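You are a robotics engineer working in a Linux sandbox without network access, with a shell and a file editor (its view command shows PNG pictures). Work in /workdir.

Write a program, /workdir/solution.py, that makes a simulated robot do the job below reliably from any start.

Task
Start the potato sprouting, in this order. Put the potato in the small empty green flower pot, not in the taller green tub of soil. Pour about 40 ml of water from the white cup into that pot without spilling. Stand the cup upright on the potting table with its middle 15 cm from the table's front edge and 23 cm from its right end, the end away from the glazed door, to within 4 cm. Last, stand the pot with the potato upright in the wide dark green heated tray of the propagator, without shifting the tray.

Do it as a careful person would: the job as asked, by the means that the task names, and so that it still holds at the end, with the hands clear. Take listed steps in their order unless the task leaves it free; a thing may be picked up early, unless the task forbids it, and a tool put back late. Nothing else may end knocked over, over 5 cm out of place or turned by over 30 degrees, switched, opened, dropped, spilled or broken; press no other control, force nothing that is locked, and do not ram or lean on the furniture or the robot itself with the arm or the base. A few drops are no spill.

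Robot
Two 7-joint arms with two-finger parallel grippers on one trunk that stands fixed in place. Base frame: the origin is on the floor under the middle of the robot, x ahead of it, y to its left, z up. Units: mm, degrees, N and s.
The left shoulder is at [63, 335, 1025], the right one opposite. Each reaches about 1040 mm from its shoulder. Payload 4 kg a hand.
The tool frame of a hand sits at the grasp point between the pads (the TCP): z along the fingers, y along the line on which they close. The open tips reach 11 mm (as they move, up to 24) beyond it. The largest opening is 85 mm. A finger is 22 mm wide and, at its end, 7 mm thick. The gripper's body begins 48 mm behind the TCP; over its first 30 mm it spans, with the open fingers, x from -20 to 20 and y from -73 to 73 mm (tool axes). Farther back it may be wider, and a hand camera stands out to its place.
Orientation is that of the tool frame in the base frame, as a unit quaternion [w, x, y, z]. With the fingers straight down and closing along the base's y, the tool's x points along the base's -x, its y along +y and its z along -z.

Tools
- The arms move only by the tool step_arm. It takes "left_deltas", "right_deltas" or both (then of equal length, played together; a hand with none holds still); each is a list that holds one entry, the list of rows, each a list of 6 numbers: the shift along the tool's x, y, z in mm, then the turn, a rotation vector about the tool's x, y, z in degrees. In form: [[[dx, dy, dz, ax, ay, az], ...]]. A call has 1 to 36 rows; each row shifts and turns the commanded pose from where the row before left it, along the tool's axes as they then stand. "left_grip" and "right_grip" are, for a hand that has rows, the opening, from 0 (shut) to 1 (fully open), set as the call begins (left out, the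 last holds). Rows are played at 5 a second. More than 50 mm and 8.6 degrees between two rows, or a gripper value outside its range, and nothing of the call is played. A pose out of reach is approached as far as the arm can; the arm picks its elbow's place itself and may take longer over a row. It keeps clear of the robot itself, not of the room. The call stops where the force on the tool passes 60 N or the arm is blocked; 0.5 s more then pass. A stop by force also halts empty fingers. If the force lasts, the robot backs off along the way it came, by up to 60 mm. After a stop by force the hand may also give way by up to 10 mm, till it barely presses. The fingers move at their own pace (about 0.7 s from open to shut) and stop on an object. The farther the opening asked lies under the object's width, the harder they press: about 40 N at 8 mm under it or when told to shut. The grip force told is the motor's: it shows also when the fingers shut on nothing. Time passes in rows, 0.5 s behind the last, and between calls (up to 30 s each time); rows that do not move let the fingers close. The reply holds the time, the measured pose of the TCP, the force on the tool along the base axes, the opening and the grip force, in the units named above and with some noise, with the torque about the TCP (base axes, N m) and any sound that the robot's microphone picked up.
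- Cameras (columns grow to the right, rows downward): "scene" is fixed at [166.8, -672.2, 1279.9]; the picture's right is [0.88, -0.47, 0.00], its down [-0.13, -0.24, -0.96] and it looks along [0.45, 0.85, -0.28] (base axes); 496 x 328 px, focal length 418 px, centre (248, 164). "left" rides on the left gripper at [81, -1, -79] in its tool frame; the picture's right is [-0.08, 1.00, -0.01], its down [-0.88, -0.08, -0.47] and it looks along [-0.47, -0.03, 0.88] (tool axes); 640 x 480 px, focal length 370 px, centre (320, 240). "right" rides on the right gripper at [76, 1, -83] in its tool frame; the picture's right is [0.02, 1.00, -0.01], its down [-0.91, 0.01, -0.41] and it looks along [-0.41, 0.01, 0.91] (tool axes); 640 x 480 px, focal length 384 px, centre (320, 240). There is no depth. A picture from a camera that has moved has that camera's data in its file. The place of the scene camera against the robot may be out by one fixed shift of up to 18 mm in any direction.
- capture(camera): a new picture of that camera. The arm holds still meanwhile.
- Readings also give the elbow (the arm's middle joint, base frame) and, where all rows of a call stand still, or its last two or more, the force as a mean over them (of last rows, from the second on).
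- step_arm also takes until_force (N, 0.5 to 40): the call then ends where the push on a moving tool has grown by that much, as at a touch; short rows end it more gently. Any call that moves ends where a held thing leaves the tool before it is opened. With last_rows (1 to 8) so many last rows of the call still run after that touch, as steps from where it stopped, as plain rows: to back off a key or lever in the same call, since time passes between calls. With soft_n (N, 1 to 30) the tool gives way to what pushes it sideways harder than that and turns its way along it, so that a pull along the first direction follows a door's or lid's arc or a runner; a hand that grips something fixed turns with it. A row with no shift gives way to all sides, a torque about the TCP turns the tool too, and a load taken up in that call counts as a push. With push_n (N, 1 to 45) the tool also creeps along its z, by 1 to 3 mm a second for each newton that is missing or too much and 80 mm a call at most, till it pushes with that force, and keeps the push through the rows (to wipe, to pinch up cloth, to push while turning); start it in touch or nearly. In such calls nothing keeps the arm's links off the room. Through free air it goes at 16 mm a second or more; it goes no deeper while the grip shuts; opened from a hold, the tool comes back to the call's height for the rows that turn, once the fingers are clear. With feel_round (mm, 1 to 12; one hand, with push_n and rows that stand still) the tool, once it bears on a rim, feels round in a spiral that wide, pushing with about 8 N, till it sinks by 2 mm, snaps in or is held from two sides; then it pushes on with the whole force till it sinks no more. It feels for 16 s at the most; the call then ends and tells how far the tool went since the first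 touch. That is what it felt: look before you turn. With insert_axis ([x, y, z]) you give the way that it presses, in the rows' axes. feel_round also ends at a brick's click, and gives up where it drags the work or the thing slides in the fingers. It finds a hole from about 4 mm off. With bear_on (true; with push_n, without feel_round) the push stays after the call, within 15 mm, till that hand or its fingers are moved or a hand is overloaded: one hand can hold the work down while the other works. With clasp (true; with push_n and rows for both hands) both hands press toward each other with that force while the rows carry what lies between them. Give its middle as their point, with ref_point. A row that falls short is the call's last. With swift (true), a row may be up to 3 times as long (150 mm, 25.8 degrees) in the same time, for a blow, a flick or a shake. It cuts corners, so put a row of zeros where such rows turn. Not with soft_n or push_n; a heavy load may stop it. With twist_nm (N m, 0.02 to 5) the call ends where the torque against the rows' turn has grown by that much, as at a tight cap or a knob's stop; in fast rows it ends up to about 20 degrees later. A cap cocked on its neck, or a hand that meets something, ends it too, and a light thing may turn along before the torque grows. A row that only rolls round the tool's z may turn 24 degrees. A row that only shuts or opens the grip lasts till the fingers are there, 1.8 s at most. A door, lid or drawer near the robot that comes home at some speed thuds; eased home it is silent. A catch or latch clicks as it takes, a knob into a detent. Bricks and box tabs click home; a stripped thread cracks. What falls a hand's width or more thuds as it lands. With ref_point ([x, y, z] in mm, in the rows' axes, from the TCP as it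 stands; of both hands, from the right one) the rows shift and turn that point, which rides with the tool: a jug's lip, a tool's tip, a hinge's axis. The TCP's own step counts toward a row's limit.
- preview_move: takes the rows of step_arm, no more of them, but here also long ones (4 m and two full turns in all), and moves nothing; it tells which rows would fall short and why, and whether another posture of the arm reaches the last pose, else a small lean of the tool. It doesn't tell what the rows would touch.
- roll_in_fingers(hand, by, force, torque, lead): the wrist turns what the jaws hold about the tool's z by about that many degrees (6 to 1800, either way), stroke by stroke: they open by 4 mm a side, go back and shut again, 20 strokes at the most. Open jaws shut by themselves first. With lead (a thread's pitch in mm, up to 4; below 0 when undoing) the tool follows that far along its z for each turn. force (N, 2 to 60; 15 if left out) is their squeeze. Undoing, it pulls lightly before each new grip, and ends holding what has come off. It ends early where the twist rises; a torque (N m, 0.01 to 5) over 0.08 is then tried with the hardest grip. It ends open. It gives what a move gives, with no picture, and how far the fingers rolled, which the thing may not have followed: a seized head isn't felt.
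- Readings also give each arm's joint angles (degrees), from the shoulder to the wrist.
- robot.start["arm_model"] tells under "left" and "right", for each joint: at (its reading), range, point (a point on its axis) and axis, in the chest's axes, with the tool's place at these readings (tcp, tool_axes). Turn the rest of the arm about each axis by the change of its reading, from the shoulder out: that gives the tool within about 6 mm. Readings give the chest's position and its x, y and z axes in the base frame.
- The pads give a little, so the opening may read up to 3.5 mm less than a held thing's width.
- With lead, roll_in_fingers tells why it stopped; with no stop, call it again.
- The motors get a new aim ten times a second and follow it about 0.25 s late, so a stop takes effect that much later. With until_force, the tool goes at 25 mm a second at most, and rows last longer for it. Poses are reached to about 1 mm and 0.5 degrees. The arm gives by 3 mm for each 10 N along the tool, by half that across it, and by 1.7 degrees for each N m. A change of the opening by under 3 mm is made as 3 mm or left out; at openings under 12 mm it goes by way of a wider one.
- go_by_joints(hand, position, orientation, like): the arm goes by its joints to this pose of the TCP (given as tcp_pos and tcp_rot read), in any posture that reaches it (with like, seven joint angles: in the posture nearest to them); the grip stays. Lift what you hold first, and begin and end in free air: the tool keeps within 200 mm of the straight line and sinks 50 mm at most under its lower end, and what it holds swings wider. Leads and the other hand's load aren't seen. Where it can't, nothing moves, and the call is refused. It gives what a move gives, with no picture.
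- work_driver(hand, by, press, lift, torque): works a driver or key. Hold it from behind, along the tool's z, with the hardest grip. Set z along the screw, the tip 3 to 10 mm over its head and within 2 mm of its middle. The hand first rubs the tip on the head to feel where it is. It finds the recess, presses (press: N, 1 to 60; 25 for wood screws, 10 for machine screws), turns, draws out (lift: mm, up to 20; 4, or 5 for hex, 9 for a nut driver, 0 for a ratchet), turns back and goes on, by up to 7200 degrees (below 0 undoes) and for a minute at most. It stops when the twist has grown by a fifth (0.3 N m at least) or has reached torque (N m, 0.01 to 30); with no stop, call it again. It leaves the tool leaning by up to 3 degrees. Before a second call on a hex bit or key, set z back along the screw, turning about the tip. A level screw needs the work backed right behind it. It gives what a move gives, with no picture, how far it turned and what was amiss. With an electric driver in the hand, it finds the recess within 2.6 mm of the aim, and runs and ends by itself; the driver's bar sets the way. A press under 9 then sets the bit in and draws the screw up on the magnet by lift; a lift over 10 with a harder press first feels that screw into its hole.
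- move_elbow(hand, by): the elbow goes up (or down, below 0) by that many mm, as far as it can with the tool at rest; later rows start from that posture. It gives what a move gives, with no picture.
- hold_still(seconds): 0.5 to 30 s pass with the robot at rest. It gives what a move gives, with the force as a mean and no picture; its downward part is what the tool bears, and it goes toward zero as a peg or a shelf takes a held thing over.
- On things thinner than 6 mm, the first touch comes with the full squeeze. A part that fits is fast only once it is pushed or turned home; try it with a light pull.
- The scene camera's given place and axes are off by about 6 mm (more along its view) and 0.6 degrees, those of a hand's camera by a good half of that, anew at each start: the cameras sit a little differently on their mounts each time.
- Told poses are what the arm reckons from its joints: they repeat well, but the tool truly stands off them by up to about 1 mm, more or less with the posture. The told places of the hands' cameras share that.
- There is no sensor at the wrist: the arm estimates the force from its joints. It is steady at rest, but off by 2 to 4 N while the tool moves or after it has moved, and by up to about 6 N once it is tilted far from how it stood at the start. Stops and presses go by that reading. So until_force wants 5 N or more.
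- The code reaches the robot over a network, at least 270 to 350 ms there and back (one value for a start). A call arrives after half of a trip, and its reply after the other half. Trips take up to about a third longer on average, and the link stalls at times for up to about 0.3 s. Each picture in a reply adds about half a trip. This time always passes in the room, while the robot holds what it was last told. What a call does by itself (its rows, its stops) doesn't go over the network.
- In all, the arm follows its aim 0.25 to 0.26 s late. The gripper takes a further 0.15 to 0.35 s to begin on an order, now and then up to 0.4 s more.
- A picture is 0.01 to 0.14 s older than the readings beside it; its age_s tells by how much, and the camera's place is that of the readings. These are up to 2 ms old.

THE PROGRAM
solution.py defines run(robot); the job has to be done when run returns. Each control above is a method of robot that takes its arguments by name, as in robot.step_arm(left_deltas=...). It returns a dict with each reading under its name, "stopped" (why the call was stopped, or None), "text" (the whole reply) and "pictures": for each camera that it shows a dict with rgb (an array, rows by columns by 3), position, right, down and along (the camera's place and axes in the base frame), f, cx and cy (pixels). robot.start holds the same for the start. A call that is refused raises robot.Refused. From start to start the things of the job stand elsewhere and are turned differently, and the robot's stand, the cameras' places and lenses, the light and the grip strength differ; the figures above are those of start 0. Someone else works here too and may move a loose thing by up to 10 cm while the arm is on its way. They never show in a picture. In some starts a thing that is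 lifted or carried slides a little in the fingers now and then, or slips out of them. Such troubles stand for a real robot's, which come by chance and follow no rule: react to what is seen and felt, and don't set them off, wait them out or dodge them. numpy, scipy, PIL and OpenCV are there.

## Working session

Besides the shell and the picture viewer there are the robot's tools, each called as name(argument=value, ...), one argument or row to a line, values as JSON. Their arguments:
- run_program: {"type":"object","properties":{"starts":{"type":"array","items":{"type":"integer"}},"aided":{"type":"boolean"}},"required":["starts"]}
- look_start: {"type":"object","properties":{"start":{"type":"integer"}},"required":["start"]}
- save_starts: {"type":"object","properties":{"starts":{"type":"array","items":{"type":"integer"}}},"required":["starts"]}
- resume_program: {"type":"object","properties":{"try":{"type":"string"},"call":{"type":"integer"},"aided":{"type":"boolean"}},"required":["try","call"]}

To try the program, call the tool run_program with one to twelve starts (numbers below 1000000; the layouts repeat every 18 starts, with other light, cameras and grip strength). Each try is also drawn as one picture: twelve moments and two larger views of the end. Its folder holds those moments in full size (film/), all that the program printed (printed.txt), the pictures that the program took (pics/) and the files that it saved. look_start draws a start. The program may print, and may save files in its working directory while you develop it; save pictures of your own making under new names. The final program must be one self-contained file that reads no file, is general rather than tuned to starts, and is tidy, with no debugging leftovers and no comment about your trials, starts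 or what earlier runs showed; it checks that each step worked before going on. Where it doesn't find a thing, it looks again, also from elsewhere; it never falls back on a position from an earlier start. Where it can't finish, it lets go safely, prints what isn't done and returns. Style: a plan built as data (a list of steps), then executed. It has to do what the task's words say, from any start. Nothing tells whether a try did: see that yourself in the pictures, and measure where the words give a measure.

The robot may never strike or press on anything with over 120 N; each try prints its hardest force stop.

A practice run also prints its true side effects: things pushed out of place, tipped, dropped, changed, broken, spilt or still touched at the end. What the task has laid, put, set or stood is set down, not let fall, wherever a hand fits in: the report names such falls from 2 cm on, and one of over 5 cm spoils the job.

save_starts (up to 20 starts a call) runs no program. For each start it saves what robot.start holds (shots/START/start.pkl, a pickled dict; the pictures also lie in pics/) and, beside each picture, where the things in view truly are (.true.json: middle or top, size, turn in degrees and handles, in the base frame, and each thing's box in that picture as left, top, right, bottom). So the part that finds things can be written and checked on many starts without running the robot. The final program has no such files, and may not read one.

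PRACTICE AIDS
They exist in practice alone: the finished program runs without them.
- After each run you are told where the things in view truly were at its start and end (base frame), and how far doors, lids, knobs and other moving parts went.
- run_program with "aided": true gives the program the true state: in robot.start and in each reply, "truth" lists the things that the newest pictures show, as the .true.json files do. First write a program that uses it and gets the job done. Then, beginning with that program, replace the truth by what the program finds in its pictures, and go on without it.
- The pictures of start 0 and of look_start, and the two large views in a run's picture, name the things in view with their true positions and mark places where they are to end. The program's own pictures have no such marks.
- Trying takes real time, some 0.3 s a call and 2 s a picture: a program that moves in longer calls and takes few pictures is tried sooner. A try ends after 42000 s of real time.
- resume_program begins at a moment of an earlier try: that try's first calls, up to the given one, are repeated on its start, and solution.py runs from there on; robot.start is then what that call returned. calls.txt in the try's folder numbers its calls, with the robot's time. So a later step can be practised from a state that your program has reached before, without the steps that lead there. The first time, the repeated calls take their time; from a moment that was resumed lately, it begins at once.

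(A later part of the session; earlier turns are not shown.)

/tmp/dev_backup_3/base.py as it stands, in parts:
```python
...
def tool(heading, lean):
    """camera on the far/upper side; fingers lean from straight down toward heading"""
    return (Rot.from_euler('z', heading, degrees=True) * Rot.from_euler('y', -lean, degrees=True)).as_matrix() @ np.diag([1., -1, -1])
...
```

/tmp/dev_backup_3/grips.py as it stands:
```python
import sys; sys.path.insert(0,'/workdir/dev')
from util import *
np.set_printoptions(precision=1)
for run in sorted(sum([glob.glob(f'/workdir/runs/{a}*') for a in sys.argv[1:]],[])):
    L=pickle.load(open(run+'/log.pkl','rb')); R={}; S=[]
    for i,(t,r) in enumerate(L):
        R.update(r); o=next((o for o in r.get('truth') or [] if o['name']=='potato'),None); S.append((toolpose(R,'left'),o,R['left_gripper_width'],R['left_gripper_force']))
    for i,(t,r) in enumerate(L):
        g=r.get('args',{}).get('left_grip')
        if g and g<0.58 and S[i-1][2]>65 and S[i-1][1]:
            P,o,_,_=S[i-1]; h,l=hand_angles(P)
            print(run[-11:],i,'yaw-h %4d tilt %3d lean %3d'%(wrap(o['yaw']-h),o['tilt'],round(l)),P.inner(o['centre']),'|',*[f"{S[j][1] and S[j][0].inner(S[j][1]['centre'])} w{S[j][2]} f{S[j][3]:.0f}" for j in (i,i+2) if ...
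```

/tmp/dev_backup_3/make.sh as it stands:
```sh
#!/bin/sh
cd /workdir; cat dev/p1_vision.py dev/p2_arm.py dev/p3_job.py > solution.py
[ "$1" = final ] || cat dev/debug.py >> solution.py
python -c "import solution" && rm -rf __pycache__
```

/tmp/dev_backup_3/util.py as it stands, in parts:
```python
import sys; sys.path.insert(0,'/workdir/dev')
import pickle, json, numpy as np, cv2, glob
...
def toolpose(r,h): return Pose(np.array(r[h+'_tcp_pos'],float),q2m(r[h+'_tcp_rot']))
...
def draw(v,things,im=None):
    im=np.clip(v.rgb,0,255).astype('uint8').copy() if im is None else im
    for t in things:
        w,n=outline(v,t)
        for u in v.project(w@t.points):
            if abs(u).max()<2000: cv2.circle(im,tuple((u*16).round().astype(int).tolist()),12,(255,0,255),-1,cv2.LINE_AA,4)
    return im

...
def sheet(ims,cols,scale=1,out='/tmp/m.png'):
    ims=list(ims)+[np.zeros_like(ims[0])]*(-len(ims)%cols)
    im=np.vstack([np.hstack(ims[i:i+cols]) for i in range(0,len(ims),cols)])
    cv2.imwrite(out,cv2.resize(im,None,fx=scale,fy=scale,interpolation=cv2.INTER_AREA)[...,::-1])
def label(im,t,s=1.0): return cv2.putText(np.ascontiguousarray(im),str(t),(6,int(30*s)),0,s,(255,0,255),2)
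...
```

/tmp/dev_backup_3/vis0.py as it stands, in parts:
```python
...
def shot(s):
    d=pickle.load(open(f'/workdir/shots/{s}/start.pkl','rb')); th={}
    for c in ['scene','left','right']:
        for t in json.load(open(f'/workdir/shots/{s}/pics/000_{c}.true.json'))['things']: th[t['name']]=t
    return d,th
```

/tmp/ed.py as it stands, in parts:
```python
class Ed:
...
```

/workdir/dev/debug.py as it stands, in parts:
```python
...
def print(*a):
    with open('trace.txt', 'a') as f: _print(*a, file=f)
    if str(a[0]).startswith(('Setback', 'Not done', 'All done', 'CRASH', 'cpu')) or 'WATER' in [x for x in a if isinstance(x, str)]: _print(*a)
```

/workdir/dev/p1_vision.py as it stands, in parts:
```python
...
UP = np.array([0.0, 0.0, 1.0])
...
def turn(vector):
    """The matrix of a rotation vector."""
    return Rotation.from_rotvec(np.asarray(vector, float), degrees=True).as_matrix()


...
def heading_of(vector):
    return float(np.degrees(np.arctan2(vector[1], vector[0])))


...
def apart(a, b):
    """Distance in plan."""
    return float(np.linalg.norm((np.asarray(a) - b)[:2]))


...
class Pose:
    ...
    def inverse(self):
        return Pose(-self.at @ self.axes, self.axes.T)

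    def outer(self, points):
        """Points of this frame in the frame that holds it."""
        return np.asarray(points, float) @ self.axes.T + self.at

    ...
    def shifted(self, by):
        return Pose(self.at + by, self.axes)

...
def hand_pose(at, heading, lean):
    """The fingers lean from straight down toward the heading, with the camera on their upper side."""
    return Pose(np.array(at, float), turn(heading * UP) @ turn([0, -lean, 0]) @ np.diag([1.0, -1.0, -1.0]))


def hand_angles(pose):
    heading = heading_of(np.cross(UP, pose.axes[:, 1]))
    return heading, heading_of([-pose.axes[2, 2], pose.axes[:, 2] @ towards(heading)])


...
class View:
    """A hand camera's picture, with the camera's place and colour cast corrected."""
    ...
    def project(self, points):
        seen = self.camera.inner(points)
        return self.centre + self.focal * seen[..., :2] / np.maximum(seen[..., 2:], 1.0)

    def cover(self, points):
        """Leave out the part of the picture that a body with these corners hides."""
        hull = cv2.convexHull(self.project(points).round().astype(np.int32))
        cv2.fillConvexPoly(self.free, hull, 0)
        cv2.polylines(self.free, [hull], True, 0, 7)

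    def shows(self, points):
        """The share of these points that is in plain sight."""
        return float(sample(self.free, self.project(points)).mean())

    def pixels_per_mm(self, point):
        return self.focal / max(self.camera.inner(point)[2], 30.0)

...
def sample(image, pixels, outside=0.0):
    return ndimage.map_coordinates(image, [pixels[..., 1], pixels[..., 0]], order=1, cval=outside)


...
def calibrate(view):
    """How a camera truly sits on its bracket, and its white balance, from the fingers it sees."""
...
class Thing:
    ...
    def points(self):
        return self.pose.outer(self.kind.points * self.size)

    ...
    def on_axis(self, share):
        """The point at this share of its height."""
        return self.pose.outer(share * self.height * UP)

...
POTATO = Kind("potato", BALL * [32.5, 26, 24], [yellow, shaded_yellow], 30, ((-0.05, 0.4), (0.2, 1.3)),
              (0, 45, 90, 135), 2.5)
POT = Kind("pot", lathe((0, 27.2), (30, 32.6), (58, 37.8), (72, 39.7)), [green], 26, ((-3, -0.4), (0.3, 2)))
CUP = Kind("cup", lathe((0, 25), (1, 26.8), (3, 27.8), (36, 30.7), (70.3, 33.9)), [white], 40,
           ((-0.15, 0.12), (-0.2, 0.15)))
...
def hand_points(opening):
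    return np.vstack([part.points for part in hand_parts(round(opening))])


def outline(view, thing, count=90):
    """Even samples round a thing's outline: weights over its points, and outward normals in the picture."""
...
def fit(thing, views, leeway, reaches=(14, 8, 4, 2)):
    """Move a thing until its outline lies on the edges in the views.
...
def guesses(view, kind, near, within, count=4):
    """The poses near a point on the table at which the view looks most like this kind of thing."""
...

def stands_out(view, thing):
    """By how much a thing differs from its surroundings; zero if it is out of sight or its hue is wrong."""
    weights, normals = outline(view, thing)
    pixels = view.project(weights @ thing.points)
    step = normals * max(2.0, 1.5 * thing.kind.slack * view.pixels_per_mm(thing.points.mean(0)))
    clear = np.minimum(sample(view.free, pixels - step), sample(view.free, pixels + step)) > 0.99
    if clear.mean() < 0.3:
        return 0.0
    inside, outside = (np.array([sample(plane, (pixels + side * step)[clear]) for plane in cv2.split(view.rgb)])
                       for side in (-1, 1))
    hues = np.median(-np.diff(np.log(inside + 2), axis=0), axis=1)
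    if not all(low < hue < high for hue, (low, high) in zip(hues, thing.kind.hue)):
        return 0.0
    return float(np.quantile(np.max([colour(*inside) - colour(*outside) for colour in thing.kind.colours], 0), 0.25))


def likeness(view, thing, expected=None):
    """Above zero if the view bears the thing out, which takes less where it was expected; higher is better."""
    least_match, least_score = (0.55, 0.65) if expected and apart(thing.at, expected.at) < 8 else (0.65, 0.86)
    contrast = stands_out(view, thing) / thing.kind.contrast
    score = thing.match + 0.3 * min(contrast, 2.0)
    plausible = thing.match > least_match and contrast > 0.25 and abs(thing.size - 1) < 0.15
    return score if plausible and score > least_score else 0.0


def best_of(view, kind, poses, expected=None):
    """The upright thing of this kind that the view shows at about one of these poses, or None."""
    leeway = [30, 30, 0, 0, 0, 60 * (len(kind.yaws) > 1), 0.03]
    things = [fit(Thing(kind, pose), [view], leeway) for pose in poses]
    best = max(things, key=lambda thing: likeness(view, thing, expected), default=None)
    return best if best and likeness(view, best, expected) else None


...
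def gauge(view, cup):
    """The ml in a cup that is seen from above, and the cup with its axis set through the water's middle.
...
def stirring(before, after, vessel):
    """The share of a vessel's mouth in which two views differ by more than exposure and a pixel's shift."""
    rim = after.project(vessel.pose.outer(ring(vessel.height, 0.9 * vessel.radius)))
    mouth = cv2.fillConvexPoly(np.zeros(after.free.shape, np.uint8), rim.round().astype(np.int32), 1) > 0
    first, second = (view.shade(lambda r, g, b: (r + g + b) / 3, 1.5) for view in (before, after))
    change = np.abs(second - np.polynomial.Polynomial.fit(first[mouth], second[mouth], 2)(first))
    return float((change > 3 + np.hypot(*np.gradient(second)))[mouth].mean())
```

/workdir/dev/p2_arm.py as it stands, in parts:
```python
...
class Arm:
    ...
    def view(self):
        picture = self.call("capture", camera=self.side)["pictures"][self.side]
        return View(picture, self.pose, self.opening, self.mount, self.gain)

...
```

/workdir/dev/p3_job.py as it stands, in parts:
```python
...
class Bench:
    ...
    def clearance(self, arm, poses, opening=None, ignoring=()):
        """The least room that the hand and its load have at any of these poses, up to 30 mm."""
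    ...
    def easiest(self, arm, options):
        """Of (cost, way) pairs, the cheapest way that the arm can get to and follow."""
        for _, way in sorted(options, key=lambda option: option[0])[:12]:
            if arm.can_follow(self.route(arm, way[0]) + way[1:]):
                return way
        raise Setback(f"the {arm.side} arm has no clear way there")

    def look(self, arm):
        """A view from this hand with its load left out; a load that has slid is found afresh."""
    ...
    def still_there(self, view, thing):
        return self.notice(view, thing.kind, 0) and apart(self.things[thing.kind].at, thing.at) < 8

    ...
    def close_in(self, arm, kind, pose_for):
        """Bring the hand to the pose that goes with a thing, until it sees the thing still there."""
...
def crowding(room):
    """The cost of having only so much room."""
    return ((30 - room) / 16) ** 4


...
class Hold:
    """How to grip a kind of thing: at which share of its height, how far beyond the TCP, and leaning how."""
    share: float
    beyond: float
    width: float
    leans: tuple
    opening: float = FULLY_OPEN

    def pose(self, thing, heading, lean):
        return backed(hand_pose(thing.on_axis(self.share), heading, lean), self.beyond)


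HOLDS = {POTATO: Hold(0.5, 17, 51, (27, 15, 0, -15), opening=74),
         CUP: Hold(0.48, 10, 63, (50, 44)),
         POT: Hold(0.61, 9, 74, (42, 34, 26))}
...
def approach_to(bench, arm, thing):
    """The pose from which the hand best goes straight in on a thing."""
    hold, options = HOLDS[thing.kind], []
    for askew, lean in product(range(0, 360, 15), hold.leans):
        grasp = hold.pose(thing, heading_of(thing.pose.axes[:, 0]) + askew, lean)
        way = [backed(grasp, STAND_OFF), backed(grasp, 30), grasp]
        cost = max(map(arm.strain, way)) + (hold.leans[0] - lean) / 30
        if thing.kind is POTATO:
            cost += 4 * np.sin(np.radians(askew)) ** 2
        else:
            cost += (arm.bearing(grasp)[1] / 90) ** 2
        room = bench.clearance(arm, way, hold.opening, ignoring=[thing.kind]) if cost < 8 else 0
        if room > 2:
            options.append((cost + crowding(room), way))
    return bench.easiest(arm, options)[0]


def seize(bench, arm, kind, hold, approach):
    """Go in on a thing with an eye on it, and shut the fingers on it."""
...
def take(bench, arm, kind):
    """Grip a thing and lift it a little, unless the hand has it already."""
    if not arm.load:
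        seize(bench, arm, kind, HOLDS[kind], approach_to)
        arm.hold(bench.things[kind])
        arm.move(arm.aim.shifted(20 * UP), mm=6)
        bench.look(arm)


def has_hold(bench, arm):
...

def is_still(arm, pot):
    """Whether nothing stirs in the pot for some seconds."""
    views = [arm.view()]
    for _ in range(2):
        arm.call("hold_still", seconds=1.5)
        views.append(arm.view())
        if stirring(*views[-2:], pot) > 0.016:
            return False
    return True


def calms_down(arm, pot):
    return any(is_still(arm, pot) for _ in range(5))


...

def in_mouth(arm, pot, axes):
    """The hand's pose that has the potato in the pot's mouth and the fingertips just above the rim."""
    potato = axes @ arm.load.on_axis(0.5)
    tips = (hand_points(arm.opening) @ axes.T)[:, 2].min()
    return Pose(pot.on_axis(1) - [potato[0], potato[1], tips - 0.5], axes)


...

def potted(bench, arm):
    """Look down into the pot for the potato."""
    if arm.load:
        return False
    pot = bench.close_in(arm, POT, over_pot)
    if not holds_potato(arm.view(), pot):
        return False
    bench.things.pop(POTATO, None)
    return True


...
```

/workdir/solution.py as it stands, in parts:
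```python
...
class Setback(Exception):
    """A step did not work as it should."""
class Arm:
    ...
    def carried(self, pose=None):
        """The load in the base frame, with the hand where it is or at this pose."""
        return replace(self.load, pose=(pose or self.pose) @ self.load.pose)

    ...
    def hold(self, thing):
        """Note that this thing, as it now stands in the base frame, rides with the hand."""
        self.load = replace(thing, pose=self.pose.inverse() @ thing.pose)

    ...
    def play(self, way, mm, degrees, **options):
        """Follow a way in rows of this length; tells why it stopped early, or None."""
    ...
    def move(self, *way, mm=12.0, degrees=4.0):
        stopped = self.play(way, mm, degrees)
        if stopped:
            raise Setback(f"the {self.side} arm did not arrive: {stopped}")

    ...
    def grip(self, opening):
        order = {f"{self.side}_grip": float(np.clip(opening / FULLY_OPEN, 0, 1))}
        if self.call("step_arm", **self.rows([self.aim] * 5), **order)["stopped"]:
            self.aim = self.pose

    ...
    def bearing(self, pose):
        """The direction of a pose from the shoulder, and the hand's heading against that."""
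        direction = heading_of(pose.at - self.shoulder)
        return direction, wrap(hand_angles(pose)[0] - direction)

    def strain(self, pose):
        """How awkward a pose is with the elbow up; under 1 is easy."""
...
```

```bash
cd /workdir && cat dev/grips.py; ls runs/*/log.pkl | wc -l; python - <<'E'
import glob,re,collections
for f in sorted(glob.glob('runs/*/trace.txt'))[-75:]:
    s=open(f).read()
    L=[(float(a),float(b)) for a,b in re.findall(r'load .* w ([\d.]+) ([\d.]+)',s)]
    g=collections.defaultdict(list)
    for w,F in L: g['potato' if w<57 else 'cup' if w<68 else 'pot'].append(F)
    W=re.findall(r'water (\[.*?\])',s)
    print(f[5:-10],{k:(min(v),max(v)) for k,v in g.items()},W)
E
```

```text
import sys,glob,pickle
for f in sorted(sum([glob.glob(f'/workdir/runs/{a}*/log.pkl') for a in sys.argv[1:]],[])):
    log=pickle.load(open(f,'rb')); o=[]
    for i,(n,r) in enumerate(log):
        for s in ('left','right'):
            if n=='step_arm' and s+'_grip' in r['args'] and r[s+'_gripper_force']>2.5: o.append((round(r['args'][s+'_grip']*85),r[s+'_gripper_width'],round(r[s+'_gripper_force'])))
    print(f[14:-8],*o)
81
009_start1 {'potato': (25.9, 26.0), 'cup': (18.7, 20.4), 'pot': (30.1, 30.1)} []
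010_start1 {'potato': (19.0, 19.4), 'cup': (13.9, 16.1), 'pot': (17.6, 17.7)} ['[68.5, 21.1]']
010_start2 {'potato': (36.7, 37.4), 'cup': (18.5, 23.7), 'pot': (18.8, 18.9)} ['[56.3, 18.1]']
010_start3 {'potato': (20.3, 23.2), 'cup': (12.6, 16.3), 'pot': (23.1, 23.6)} ['[76.9, 35.2]']
015_start4 {'potato': (20.5, 21.2), 'cup': (23.2, 25.5), 'pot': (18.3, 19.2)} ['[59.1, 57.2, 26.7, 22.1]']
015_start5 {} ['[]']
015_start6 {'potato': (25.1, 25.4), 'cup': (23.6, 25.3), 'pot': (16.1, 16.6)} ['[52.9, 10.2]']
015_start7 {'potato': (37.1, 37.8), 'cup': (22.4, 28.6), 'pot': (16.1, 16.6)} ['[60.1, 27.2, 25.1, 23.4]']
034_start5 {'potato': (25.3, 25.9), 'cup': (14.7, 15.7), 'pot': (14.9, 15.4)} ['[64.2, 28.0]']
034_start8 {'potato': (20.9, 21.4), 'cup': (15.2, 17.0), 'pot': (15.2, 15.6)} ['[55.2, 18.9]']
034_start9 {'potato': (23.6, 24.5), 'cup': (25.9, 27.0), 'pot': (22.5, 23.7)} ['[50.2, 6.3]']
035_start10 {'potato': (18.9, 19.6), 'cup': (11.4, 12.9), 'pot': (16.4, 16.7)} ['[60.7, 24.6]']
035_start11 {'potato': (33.8, 34.4), 'cup': (18.0, 25.8), 'pot': (22.4, 26.1)} ['[64.4, 22.3]']
035_start12 {'potato': (19.3, 23.8), 'cup': (11.1, 15.3), 'pot': (13.9, 14.3)} ['[59.9, 14.9]']
035_start13 {'potato': (19.6, 20.1), 'cup': (11.8, 12.9), 'pot': (11.6, 12.1)} ['[74.0, 34.3]']
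035_start14 {'potato': (38.4, 39.4), 'cup': (19.5, 22.7), 'pot': (36.4, 37.3)} ['[75.0, 32.3]']
035_start15 {'potato': (20.4, 21.2), 'cup': (14.7, 15.4), 'pot': (13.0, 13.5)} ['[60.0, 19.5]']
035_start16 {'potato': (25.5, 26.2), 'cup': (16.0, 17.4), 'pot': (15.2, 16.4)} ['[70.0, 29.6]']
035_start17 {'potato': (35.7, 36.6), 'cup': (18.5, 21.8), 'pot': (32.4, 35.0)} ['[53.1, 14.6]']
037_start1 {'potato': (18.8, 19.6)} ['[]']
037_start11 {} ['[]']
037_start13 {'potato': (21.3, 22.2)} ['[]']
037_start14 {'potato': (22.7, 30.9)} ['[]']
037_start3 {'potato': (16.0, 16.4)} ['[]']
037_start7 {'potato': (21.6, 22.0)} ['[]']
038_start15 {'potato': (20.6, 20.9), 'cup': (15.1, 15.8), 'pot': (23.6, 24.1)} ['[60.9, 23.9]']
038_start18 {'potato': (6.6, 7.1), 'cup': (11.3, 15.6), 'pot': (16.2, 16.6)} ['[67.6, 25.8]']
038_start19 {'potato': (24.1, 24.5), 'cup': (24.9, 26.0), 'pot': (18.0, 18.2)} ['[63.3, 25.9]']
038_start20 {'potato': (16.7, 17.1), 'cup': (16.8, 17.7), 'pot': (14.6, 15.5)} ['[71.4, 33.8]']
038_start21 {'potato': (32.9, 32.9), 'cup': (22.0, 23.6), 'pot': (39.3, 40.0)} ['[65.3, 25.4]']
038_start22 {} ['[]']
038_start24 {'potato': (24.3, 24.8), 'cup': (38.4, 39.6), 'pot': (22.3, 22.5)} ['[58.7, 18.9]']
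038_start25 {'potato': (21.0, 21.5), 'cup': (20.0, 20.7), 'pot': (23.6, 24.6)} ['[71.3, 34.3]']
042_start205 {'potato': (29.0, 29.7), 'cup': (27.9, 28.3)} ['[]']
042_start210 {'potato': (23.8, 24.2), 'cup': (16.2, 16.3)} ['[]']
042_start212 {'potato': (18.4, 20.8), 'cup': (12.6, 16.1)} ['[]']
042_start215 {'potato': (9.5, 9.8), 'cup': (19.5, 20.6), 'pot': (25.6, 25.8)} ['[]']
042_start22 {'potato': (24.6, 25.1), 'cup': (19.0, 19.8)} ['[]']
042_start235 {'potato': (10.1, 10.8), 'cup': (15.0, 15.3)} ['[]']
042_start239 {'potato': (24.0, 24.2), 'cup': (22.9, 23.2)} ['[]']
042_start242 {'potato': (19.2, 21.9), 'cup': (20.4, 20.5)} ['[]']
042_start245 {'potato': (23.5, 23.9), 'cup': (21.6, 21.8)} ['[]']
042_start28 {'potato': (19.3, 20.2), 'cup': (18.9, 20.3)} ['[]']
050_start1001 {'potato': (18.5, 19.0), 'cup': (14.5, 18.3), 'pot': (5.6, 30.2)} ['[57.9, 20.4]']
050_start1008 {'potato': (38.8, 39.3), 'cup': (25.1, 36.5), 'pot': (37.5, 38.1)} ['[56.4, 11.6]']
050_start1010 {'potato': (38.2, 38.6), 'cup': (21.3, 22.8), 'pot': (10.0, 24.5)} ['[55.8, 16.2]']
050_start1013 {'potato': (11.9, 12.6), 'cup': (9.9, 12.1), 'pot': (10.9, 12.7)} ['[72.7, 34.1]']
051_start1001 {} ['[]']
051_start1010 {'potato': (37.8, 38.3), 'cup': (21.8, 22.6), 'pot': (24.8, 26.0)} ['[56.5, 16.8]']
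051_start1013 {'potato': (16.0, 16.4), 'cup': (11.5, 12.3), 'pot': (9.7, 17.6)} ['[71.5, 32.2]']
051_start1018 {'potato': (22.5, 22.7), 'cup': (14.5, 15.4), 'pot': (16.2, 21.5)} ['[55.5, 17.4]']
051_start1019 {'potato': (19.7, 20.2), 'cup': (17.9, 19.7), 'pot': (18.5, 19.0)} ['[61.5, 23.4]']
051_start1020 {'potato': (33.7, 34.4), 'cup': (22.3, 32.2), 'pot': (19.9, 33.9)} ['[66.4, 26.9]']
052_start1001 {'potato': (19.2, 19.3), 'cup': (18.0, 18.4)} ['[]']
052_start300 {'potato': (37.9, 38.2), 'cup': (28.0, 29.5)} ['[]']
052_start301 {'potato': (20.6, 24.9), 'cup': (11.7, 14.2)} ['[]']
052_start302 {'potato': (34.6, 42.4), 'cup': (19.8, 19.9)} ['[]']
052_start303 {'potato': (36.4, 36.6), 'cup': (25.2, 25.3)} ['[]']
052_start304 {'potato': (11.1, 11.6), 'cup': (24.2, 24.6)} ['[]']
052_start305 {'potato': (33.6, 33.9), 'cup': (20.1, 20.6)} ['[]']
052_start306 {'potato': (14.7, 14.9), 'cup': (21.2, 21.6)} ['[]']
052_start307 {'potato': (19.4, 19.7), 'cup': (22.7, 23.3)} ['[]']
052_start308 {'potato': (35.2, 35.5), 'cup': (20.3, 21.1)} ['[]']
052_start309 {'potato': (15.5, 15.8), 'cup': (18.7, 19.0)} ['[]']
052_start310 {'potato': (33.1, 33.5), 'cup': (22.0, 22.2)} ['[]']
057_start1006 {'potato': (21.5, 21.8)} ['[]']
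057_start1023 {'potato': (17.4, 19.9)} ['[]']
057_start1027 {'potato': (15.2, 18.5)} ['[]']
057_start1030 {'potato': (35.5, 36.4)} ['[]']
057_start304 {'potato': (33.4, 34.3)} ['[]']
057_start306 {'potato': (15.6, 15.9)} ['[]']
057_start311 {'potato': (33.9, 34.8)} ['[]']
057_start312 {'potato': (28.4, 29.4)} ['[]']
057_start313 {'potato': (21.2, 21.5)} ['[]']
057_start314 {'potato': (28.5, 29.2)} ['[]']
```

```bash
cd /workdir && python - <<'E'
import cv2,glob,json,numpy as np
ims=[]
for r in ('1035','1036','1038'):
  fs=sorted(glob.glob(f'runs/058_start{r}/pics/*_left.png')); P=[]
  for f in fs:
    j=json.load(open(f[:-3]+'json')); k=[k for k in j if 'pos' in k][0]; P.append(np.round(j[k]).astype(int).tolist())
  print([(f[-12:-9],p) for f,p in zip(fs,P)][-12:])
  for f in (fs[-9],fs[-6],fs[-4]):
    im=cv2.imread(f); cv2.putText(im,r+' '+f[-12:-9],(5,30),0,1,(255,0,255),2); ims.append(im)
im=np.vstack([np.hstack(ims[i:i+3]) for i in range(0,9,3)])
cv2.imwrite('/tmp/m.png',cv2.resize(im,None,fx=.8,fy=.8,interpolation=cv2.INTER_AREA))
print(j)
E
```

```text
[('056', [450, -123, 1079]), ('059', [477, -138, 1053]), ('062', [477, -137, 1053]), ('065', [478, -138, 1074]), ('069', [471, 144, 1152]), ('085', [480, 159, 1145]), ('086', [480, 159, 1145]), ('096', [479, 160, 1145]), ('097', [479, 160, 1145]), ('154', [506, -267, 1067]), ('159', [505, -267, 1047]), ('163', [454, -218, 1096])]
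[('090', [475, -63, 1077]), ('093', [505, -55, 1051]), ('095', [505, -55, 1051]), ('098', [504, -55, 1070]), ('102', [411, 180, 1149]), ('117', [411, 182, 1148]), ('118', [411, 182, 1148]), ('128', [412, 183, 1149]), ('129', [412, 183, 1149]), ('167', [540, -195, 1072]), ('172', [536, -188, 1047]), ('176', [486, -136, 1098])]
[('066', [419, 179, 1156]), ('080', [418, 181, 1157]), ('081', [418, 181, 1157]), ('091', [418, 182, 1158]), ('092', [418, 182, 1157]), ('094', [418, 182, 1157]), ('095', [418, 182, 1157]), ('104', [418, 181, 1157]), ('105', [418, 181, 1157]), ('161', [470, -227, 1078]), ('167', [469, -226, 1059]), ('170', [434, -166, 1112])]
{'position': [434.0, -166.3, 1112.5], 'right': [-0.8899, -0.4551, 0.0311], 'down': [-0.4238, 0.7997, -0.4252], 'along': [0.1687, -0.3915, -0.9045], 'f': 322.5, 'cx': 320.0, 'cy': 240.0, 'age_s': 0.022}
```

View /tmp/m.png

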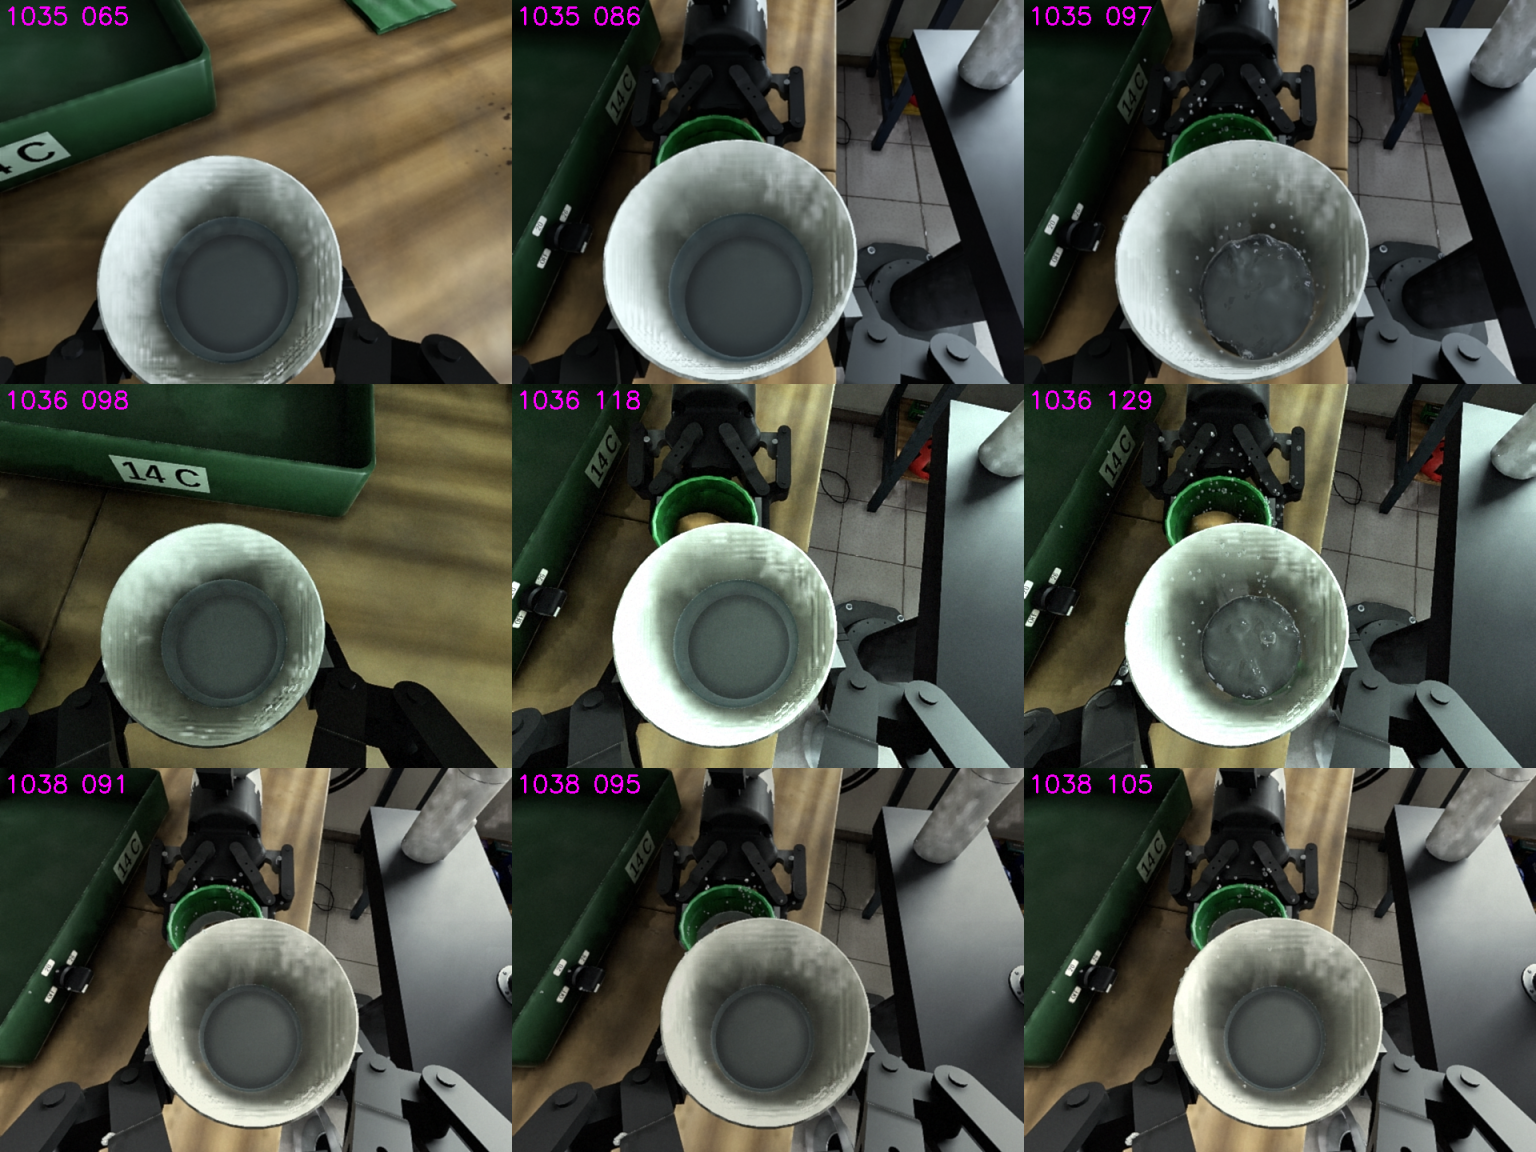

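save_starts(
  starts=[1033,1034,1035,1036,1037,1038,1039,1040,1041,1042,1043,1044],
)

```text
shots/1033: start.pkl, pics/000_scene.true.json, pics/000_right.true.json, pics/000_left.true.json
shots/1034: start.pkl, pics/000_scene.true.json, pics/000_right.true.json, pics/000_left.true.json
shots/1035: start.pkl, pics/000_scene.true.json, pics/000_right.true.json, pics/000_left.true.json
shots/1036: start.pkl, pics/000_scene.true.json, pics/000_right.true.json, pics/000_left.true.json
shots/1037: start.pkl, pics/000_scene.true.json, pics/000_right.true.json, pics/000_left.true.json
shots/1038: start.pkl, pics/000_scene.true.json, pics/000_right.true.json, pics/000_left.true.json
shots/1039: start.pkl, pics/000_scene.true.json, pics/000_right.true.json, pics/000_left.true.json
shots/1040: start.pkl, pics/000_scene.true.json, pics/000_right.true.json, pics/000_left.true.json
shots/1041: start.pkl, pics/000_scene.true.json, pics/000_right.true.json, pics/000_left.true.json
shots/1042: start.pkl, pics/000_scene.true.json, pics/000_right.true.json, pics/000_left.true.json
shots/1043: start.pkl, pics/000_scene.true.json, pics/000_right.true.json, pics/000_left.true.json
shots/1044: start.pkl, pics/000_scene.true.json, pics/000_right.true.json, pics/000_left.true.json
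```

```bash
cd /workdir && cat >> dev/util.py <<'E'
def pic_views(run,hand,opening):
    """Views from a run's saved pictures (no log needed; needs the saved start)."""
    d,_=shot(int(run.split('start')[-1])); p=d['pictures'][hand]
    cam=lambda p:Pose(np.array(p['position'],float),np.column_stack([p[k] for k in ('right','down','along')]))
    rel=cam(p).inverse()@toolpose(d,hand); cal=calibrate(View(p,toolpose(d,hand),85)); out={}
    for f in sorted(glob.glob(f'/workdir/runs/{run}/pics/*_{hand}.json')):
        j=json.load(open(f)); j['rgb']=cv2.imread(f[:-4]+'png')[...,::-1]
        out[int(f.split('/')[-1][:3])]=View(j,cam(j)@rel,opening,*cal)
    return out
E
python - <<'E'
import sys; sys.path.insert(0,'/workdir/dev')
from util import *
for run,first,ns,at in (('058_start1035',62,(86,96,97,154,159),(496,-144,896)),('058_start1036',95,(118,128,129,167,172),(519,-45,899))):
    V=pic_views(run,'left',63); cup=best_of(V[first],CUP,[Pose(np.array(at,float))]); rel=V[first].tool.inverse()@cup.pose
    print(run,round(cup.size,3),[(n,round(gauge(V[n],replace(cup,pose=V[n].tool@rel))[0],1)) for n in ns])
V=pic_views('058_start1041','left',52); p=best_of(V[31],POTATO,[Pose(np.array([510,255,902.]),turn(11*UP))]); rel=V[31].tool.inverse()@p.pose
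print(hand_angles(V[31].tool))
for n in (37,41,44,48):
    v=V[n]; v.cover(replace(p,pose=v.tool@rel).points); t=fit(Thing(POT,Pose(np.array([463,93,902.]))),[v],[30,30,0,0,0,0,.03])
    print(n,hand_angles(v.tool),t.at,t.match,stands_out(v,t),v.shows(outline(v,t)[0]@t.points))
E
```

```text
058_start1035 0.99 [(86, np.float64(62.8)), (96, np.float64(14.7)), (97, np.float64(12.2)), (154, np.float64(14.5)), (159, np.float64(15.2))]
058_start1036 0.983 [(118, np.float64(52.4)), (128, np.float64(7.1)), (129, np.float64(6.8)), (167, np.float64(13.0)), (172, np.float64(12.0))]
(14.48470418580001, 27.37949856012794)
37 (-29.716518946373544, 0.14652000450926314) [463.54  92.34 902.  ] 0.9322033898305084 35.374237060546875 0.6666666865348816
41 (-29.692041280869844, 0.16753725207290643) [463.3   92.18 902.  ] 1.0 0.0 0.5398964881896973
44 (-29.67808274915818, 0.14489506460777785) [463.61  92.22 902.  ] 0.9827586206896551 36.51725387573242 0.6666666865348816
48 (-29.68719736347736, 0.16928019113641937) [463.34  92.14 902.  ] 1.0 0.0 0.5444994568824768
```

```bash
cd /workdir && sed -n 26,60p runs/058_start1036/calls.txt | tr '\n' ';'; python - <<'E'
import sys; sys.path.insert(0,'/workdir/dev')
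from util import *
def hues(view,thing):
    weights, normals = outline(view, thing)
    pixels = view.project(weights @ thing.points)
    step = normals * max(2.0, 1.5 * thing.kind.slack * view.pixels_per_mm(thing.points.mean(0)))
    clear = np.minimum(sample(view.free, pixels - step), sample(view.free, pixels + step)) > 0.99
    inside, outside = (np.array([sample(plane, (pixels + side * step)[clear]) for plane in cv2.split(view.rgb)]) for side in (-1, 1))
    return round(clear.mean(),2),np.median(-np.diff(np.log(inside + 2), axis=0), axis=1),round(float(np.quantile(np.max([c(*inside) - c(*outside) for c in thing.kind.colours], 0), 0.25)))
V=pic_views('058_start1041','left',52); p=best_of(V[31],POTATO,[Pose(np.array([510,255,902.]),turn(11*UP))]); rel=V[31].tool.inverse()@p.pose
print()
for n in (37,41,48):
    v=V[n]; v.cover(replace(p,pose=v.tool@rel).points); t=fit(Thing(POT,Pose(np.array([463,93,902.]))),[v],[30,30,0,0,0,0,.03]); print(n,hues(v,t))
V=pic_views('058_start1036','left',74)
for n in (41,47,53,59,63):
    t=best_of(V[n],POTATO,guesses(V[n],POTATO,np.array([560,200,899.]),130)); print(n,t and (t.at,heading_of(t.pose.axes[:,0]),t.size,t.match),hand_angles(V[n].tool))
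sheet([label(draw(V[n],[]),n) for n in (33,41,59,63,68,76)],3,.7)
E
```

```text
26 47.6 s capture;27 48.4 s preview_move;28 50.3 s step_arm;29 52.7 s step_arm;30 55.1 s step_arm;31 57.1 s step_arm;32 57.4 s capture;33 58.3 s capture;34 60.7 s step_arm;35 63.1 s step_arm;36 64.1 s step_arm;37 64.4 s capture;38 65.0 s capture;39 67.3 s step_arm;40 69.7 s step_arm;41 70.8 s step_arm;42 71.1 s capture;43 71.6 s capture;44 74.0 s step_arm;45 74.6 s preview_move;46 76.6 s step_arm;47 76.9 s capture;48 78.9 s step_arm;49 79.2 s capture;50 81.2 s step_arm;51 81.5 s capture;52 84.0 s step_arm;53 84.3 s capture;54 86.1 s step_arm;55 86.4 s capture;56 87.3 s preview_move;57 90.6 s step_arm;58 90.9 s capture;59 93.2 s step_arm;60 95.6 s step_arm;
37 (np.float64(0.64), array([-0.59,  0.45], dtype=float32), 35)
41 (np.float64(0.5), array([-0.37,  0.52], dtype=float32), 24)
48 (np.float64(0.51), array([-0.38,  0.53], dtype=float32), 26)
41 (array([575.86, 216.62, 899.  ]), 56.191055153585616, np.float64(1.0288587951853807), 0.9104477611940298) (-30.34722967374715, 24.88259826080654)
47 (array([575.73, 216.54, 899.  ]), 54.71864299772312, np.float64(1.029919640818746), 0.9701492537313433) (-30.367126786673673, 24.897307110335515)
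53 (array([575.51, 216.36, 899.  ]), 56.58675383773457, np.float64(1.0289927219262087), 0.9558823529411765) (-30.36726604271017, 24.89600814985606)
59 (array([574.69, 216.97, 899.  ]), 68.76659168152781, np.float64(0.9776253505779904), 0.9) (-18.190924901164014, 26.800138354965018)
63 (array([574.76, 217.84, 899.  ]), 79.03228722426704, np.float64(0.9610174981003677), 0.8444444444444444) (-18.192574156805936, 26.767383474918088)
```

View /tmp/m.png

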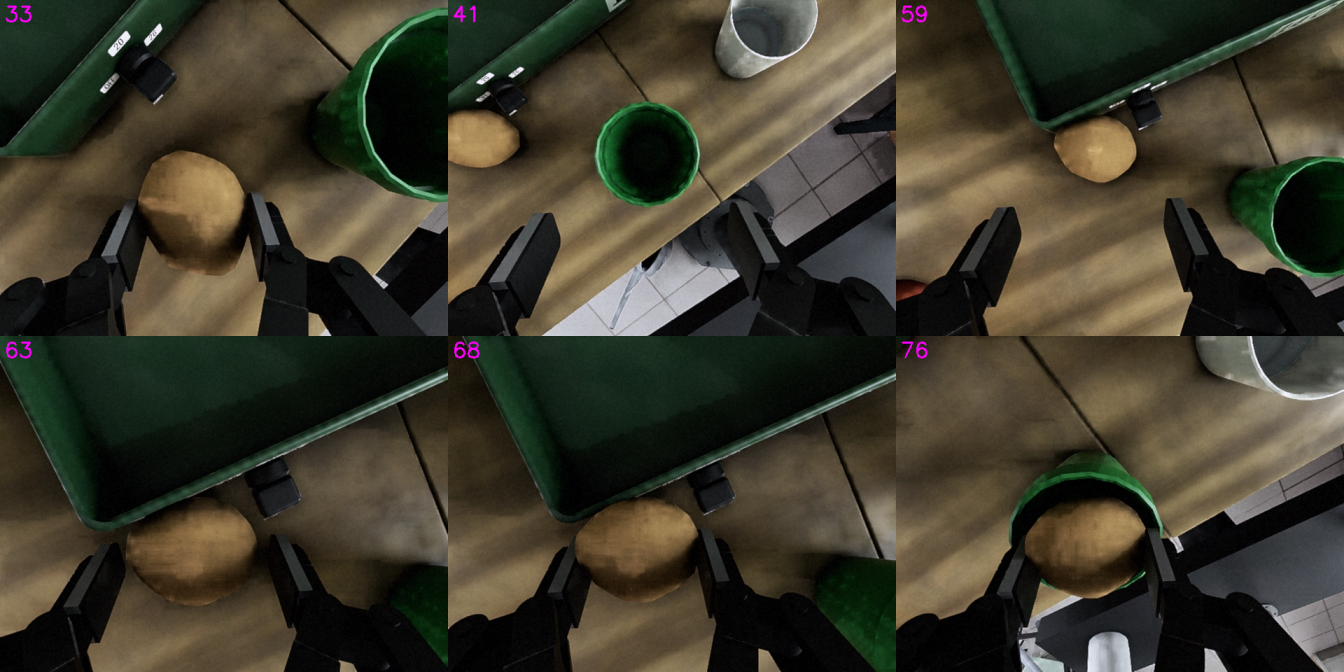

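```bash
cd /workdir && cat /tmp/ed.py; cp -r dev /tmp/dev_v3; python - <<'E'
import sys; sys.path.insert(0,'/tmp')
from ed import Ed
rep=Ed('p1_vision.py')
rep("def stands_out(view, thing):","def stands_out(view, thing, hue_slack=0.0):")
rep("if not all(low < hue < high for hue","if not all(low - hue_slack < hue < high + hue_slack for hue")
rep("""    least_match, least_score = (0.55, 0.65) if expected and apart(thing.at, expected.at) < 8 else (0.65, 0.86)
    contrast = stands_out(view, thing) / thing.kind.contrast
""","""    as_expected = expected and apart(thing.at, expected.at) < 8
    least_match, least_score, hue_slack = (0.55, 0.65, 0.15) if as_expected else (0.65, 0.86, 0.0)
    contrast = stands_out(view, thing, hue_slack) / thing.kind.contrast
""")
rep=Ed('p3_job.py')
rep("Hold(0.5, 17, 51, (27, 15, 0, -15), opening=74)","Hold(0.5, 17, 51, (27, 15, 40, -15, 0), opening=74)")
rep('''how far beyond the TCP, and leaning how."""''','''how far beyond the TCP, and the best leans."""''')
rep("cost = max(map(arm.strain, way)) + (hold.leans[0] - lean) / 30","cost = max(map(arm.strain, way)) + 0.3 * hold.leans.index(lean)")
rep('''    """Grip a thing and lift it a little, unless the hand has it already."""
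    if not arm.load:
        seize(bench, arm, kind, HOLDS[kind], approach_to)
''','''    """Grip a thing with the full squeeze and lift it a little, unless the hand has it already."""
    if not arm.load:
        seize(bench, arm, kind, HOLDS[kind], approach_to)
        arm.grip(arm.opening - 14)
''')
rep('''def is_still(arm, pot):
    """Whether nothing stirs in the pot for some seconds."""''','''def is_still(arm, vessel):
    """Whether nothing stirs in the pot or cup for some seconds."""''')
rep("if stirring(*views[-2:], pot) > 0.016","if stirring(*views[-2:], vessel) > 0.016")
rep('''def calms_down(arm, pot):
    return any(is_still(arm, pot) for''','''def calms_down(arm, vessel):
    return any(is_still(arm, vessel) for''')
rep('''        bench.look(arm)
        ml, cup = gauge''','''        bench.look(arm)
        calms_down(arm, arm.carried())
        ml, cup = gauge''')
s=open('/workdir/dev/p3_job.py').read()
a=s.index("def in_mouth("); b=s.index("def potted(")
s=s[:a]+'''def in_mouth(arm, pot, heading):
    """The upright hand's pose that has the potato in the pot's mouth and the fingertips level with the rim."""
    hand = hand_pose(np.zeros(3), heading, 0)
    potato, tips = hand.outer(arm.load.on_axis(0.5)), hand.outer(hand_points(arm.opening))[:, 2].min()
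    return hand.shifted(pot.on_axis(1) - [potato[0], potato[1], tips])


def above_mouth(bench, arm, pot):
    options = []
    for heading in range(-120, 91, 15):
        pose = in_mouth(arm, pot, heading)
        way = [pose.shifted(50 * UP), pose]
        room = bench.clearance(arm, way, ignoring=[POT])
        options.append((arm.strain(pose) + (arm.bearing(pose)[1] / 90) ** 2 + crowding(room), way))
    return bench.easiest(arm, options)[0]


def put_in_pot(bench, arm):
    """Lower the potato as far as the fingers fit into the pot, and slacken them until it slides out.

    Having been gripped at a lean, it now slopes, and so does not jam halfway down.
    """
    pot = bench.close_in(arm, POT, above_mouth)
    pose = in_mouth(arm, pot, hand_angles(arm.aim)[0])
    arm.move(pose.shifted(30 * UP), pose.shifted(20 * UP), mm=8)
    arm.play([pose.shifted(-14 * UP)], 1.2, 2.0, until_force=6)
    if arm.aim.at[2] > pose.at[2] + 3 or not bench.still_there(bench.look(arm), pot):
        arm.move(pose.shifted(50 * UP), mm=5)
        raise Setback("the potato is not in the pot's mouth")
    bench.things[POTATO], arm.load, width = replace(arm.load, pose=pot.pose), None, arm.opening
    for wider in (1.5, 4, 7):
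        arm.move(arm.aim.shifted(1.5 * UP))
        arm.grip(width + wider)
        arm.grip(width - 8)
        if not arm.squeezing:
            break
    arm.move(pose.shifted(60 * UP), mm=10)


'''+s[b:]
open('/workdir/dev/p3_job.py','w').write(s)
E
sh dev/make.sh && echo 'PLAN[4:] = []' >> solution.py
```

```text
class Ed:
    def __init__(s,p): s.p='/workdir/dev/'+p; s.t=open(s.p).read()
    def __call__(s,a,b,n=1):
        assert s.t.count(a)==n,(a,s.t.count(a)); s.t=s.t.replace(a,b); open(s.p,'w').write(s.t)
```

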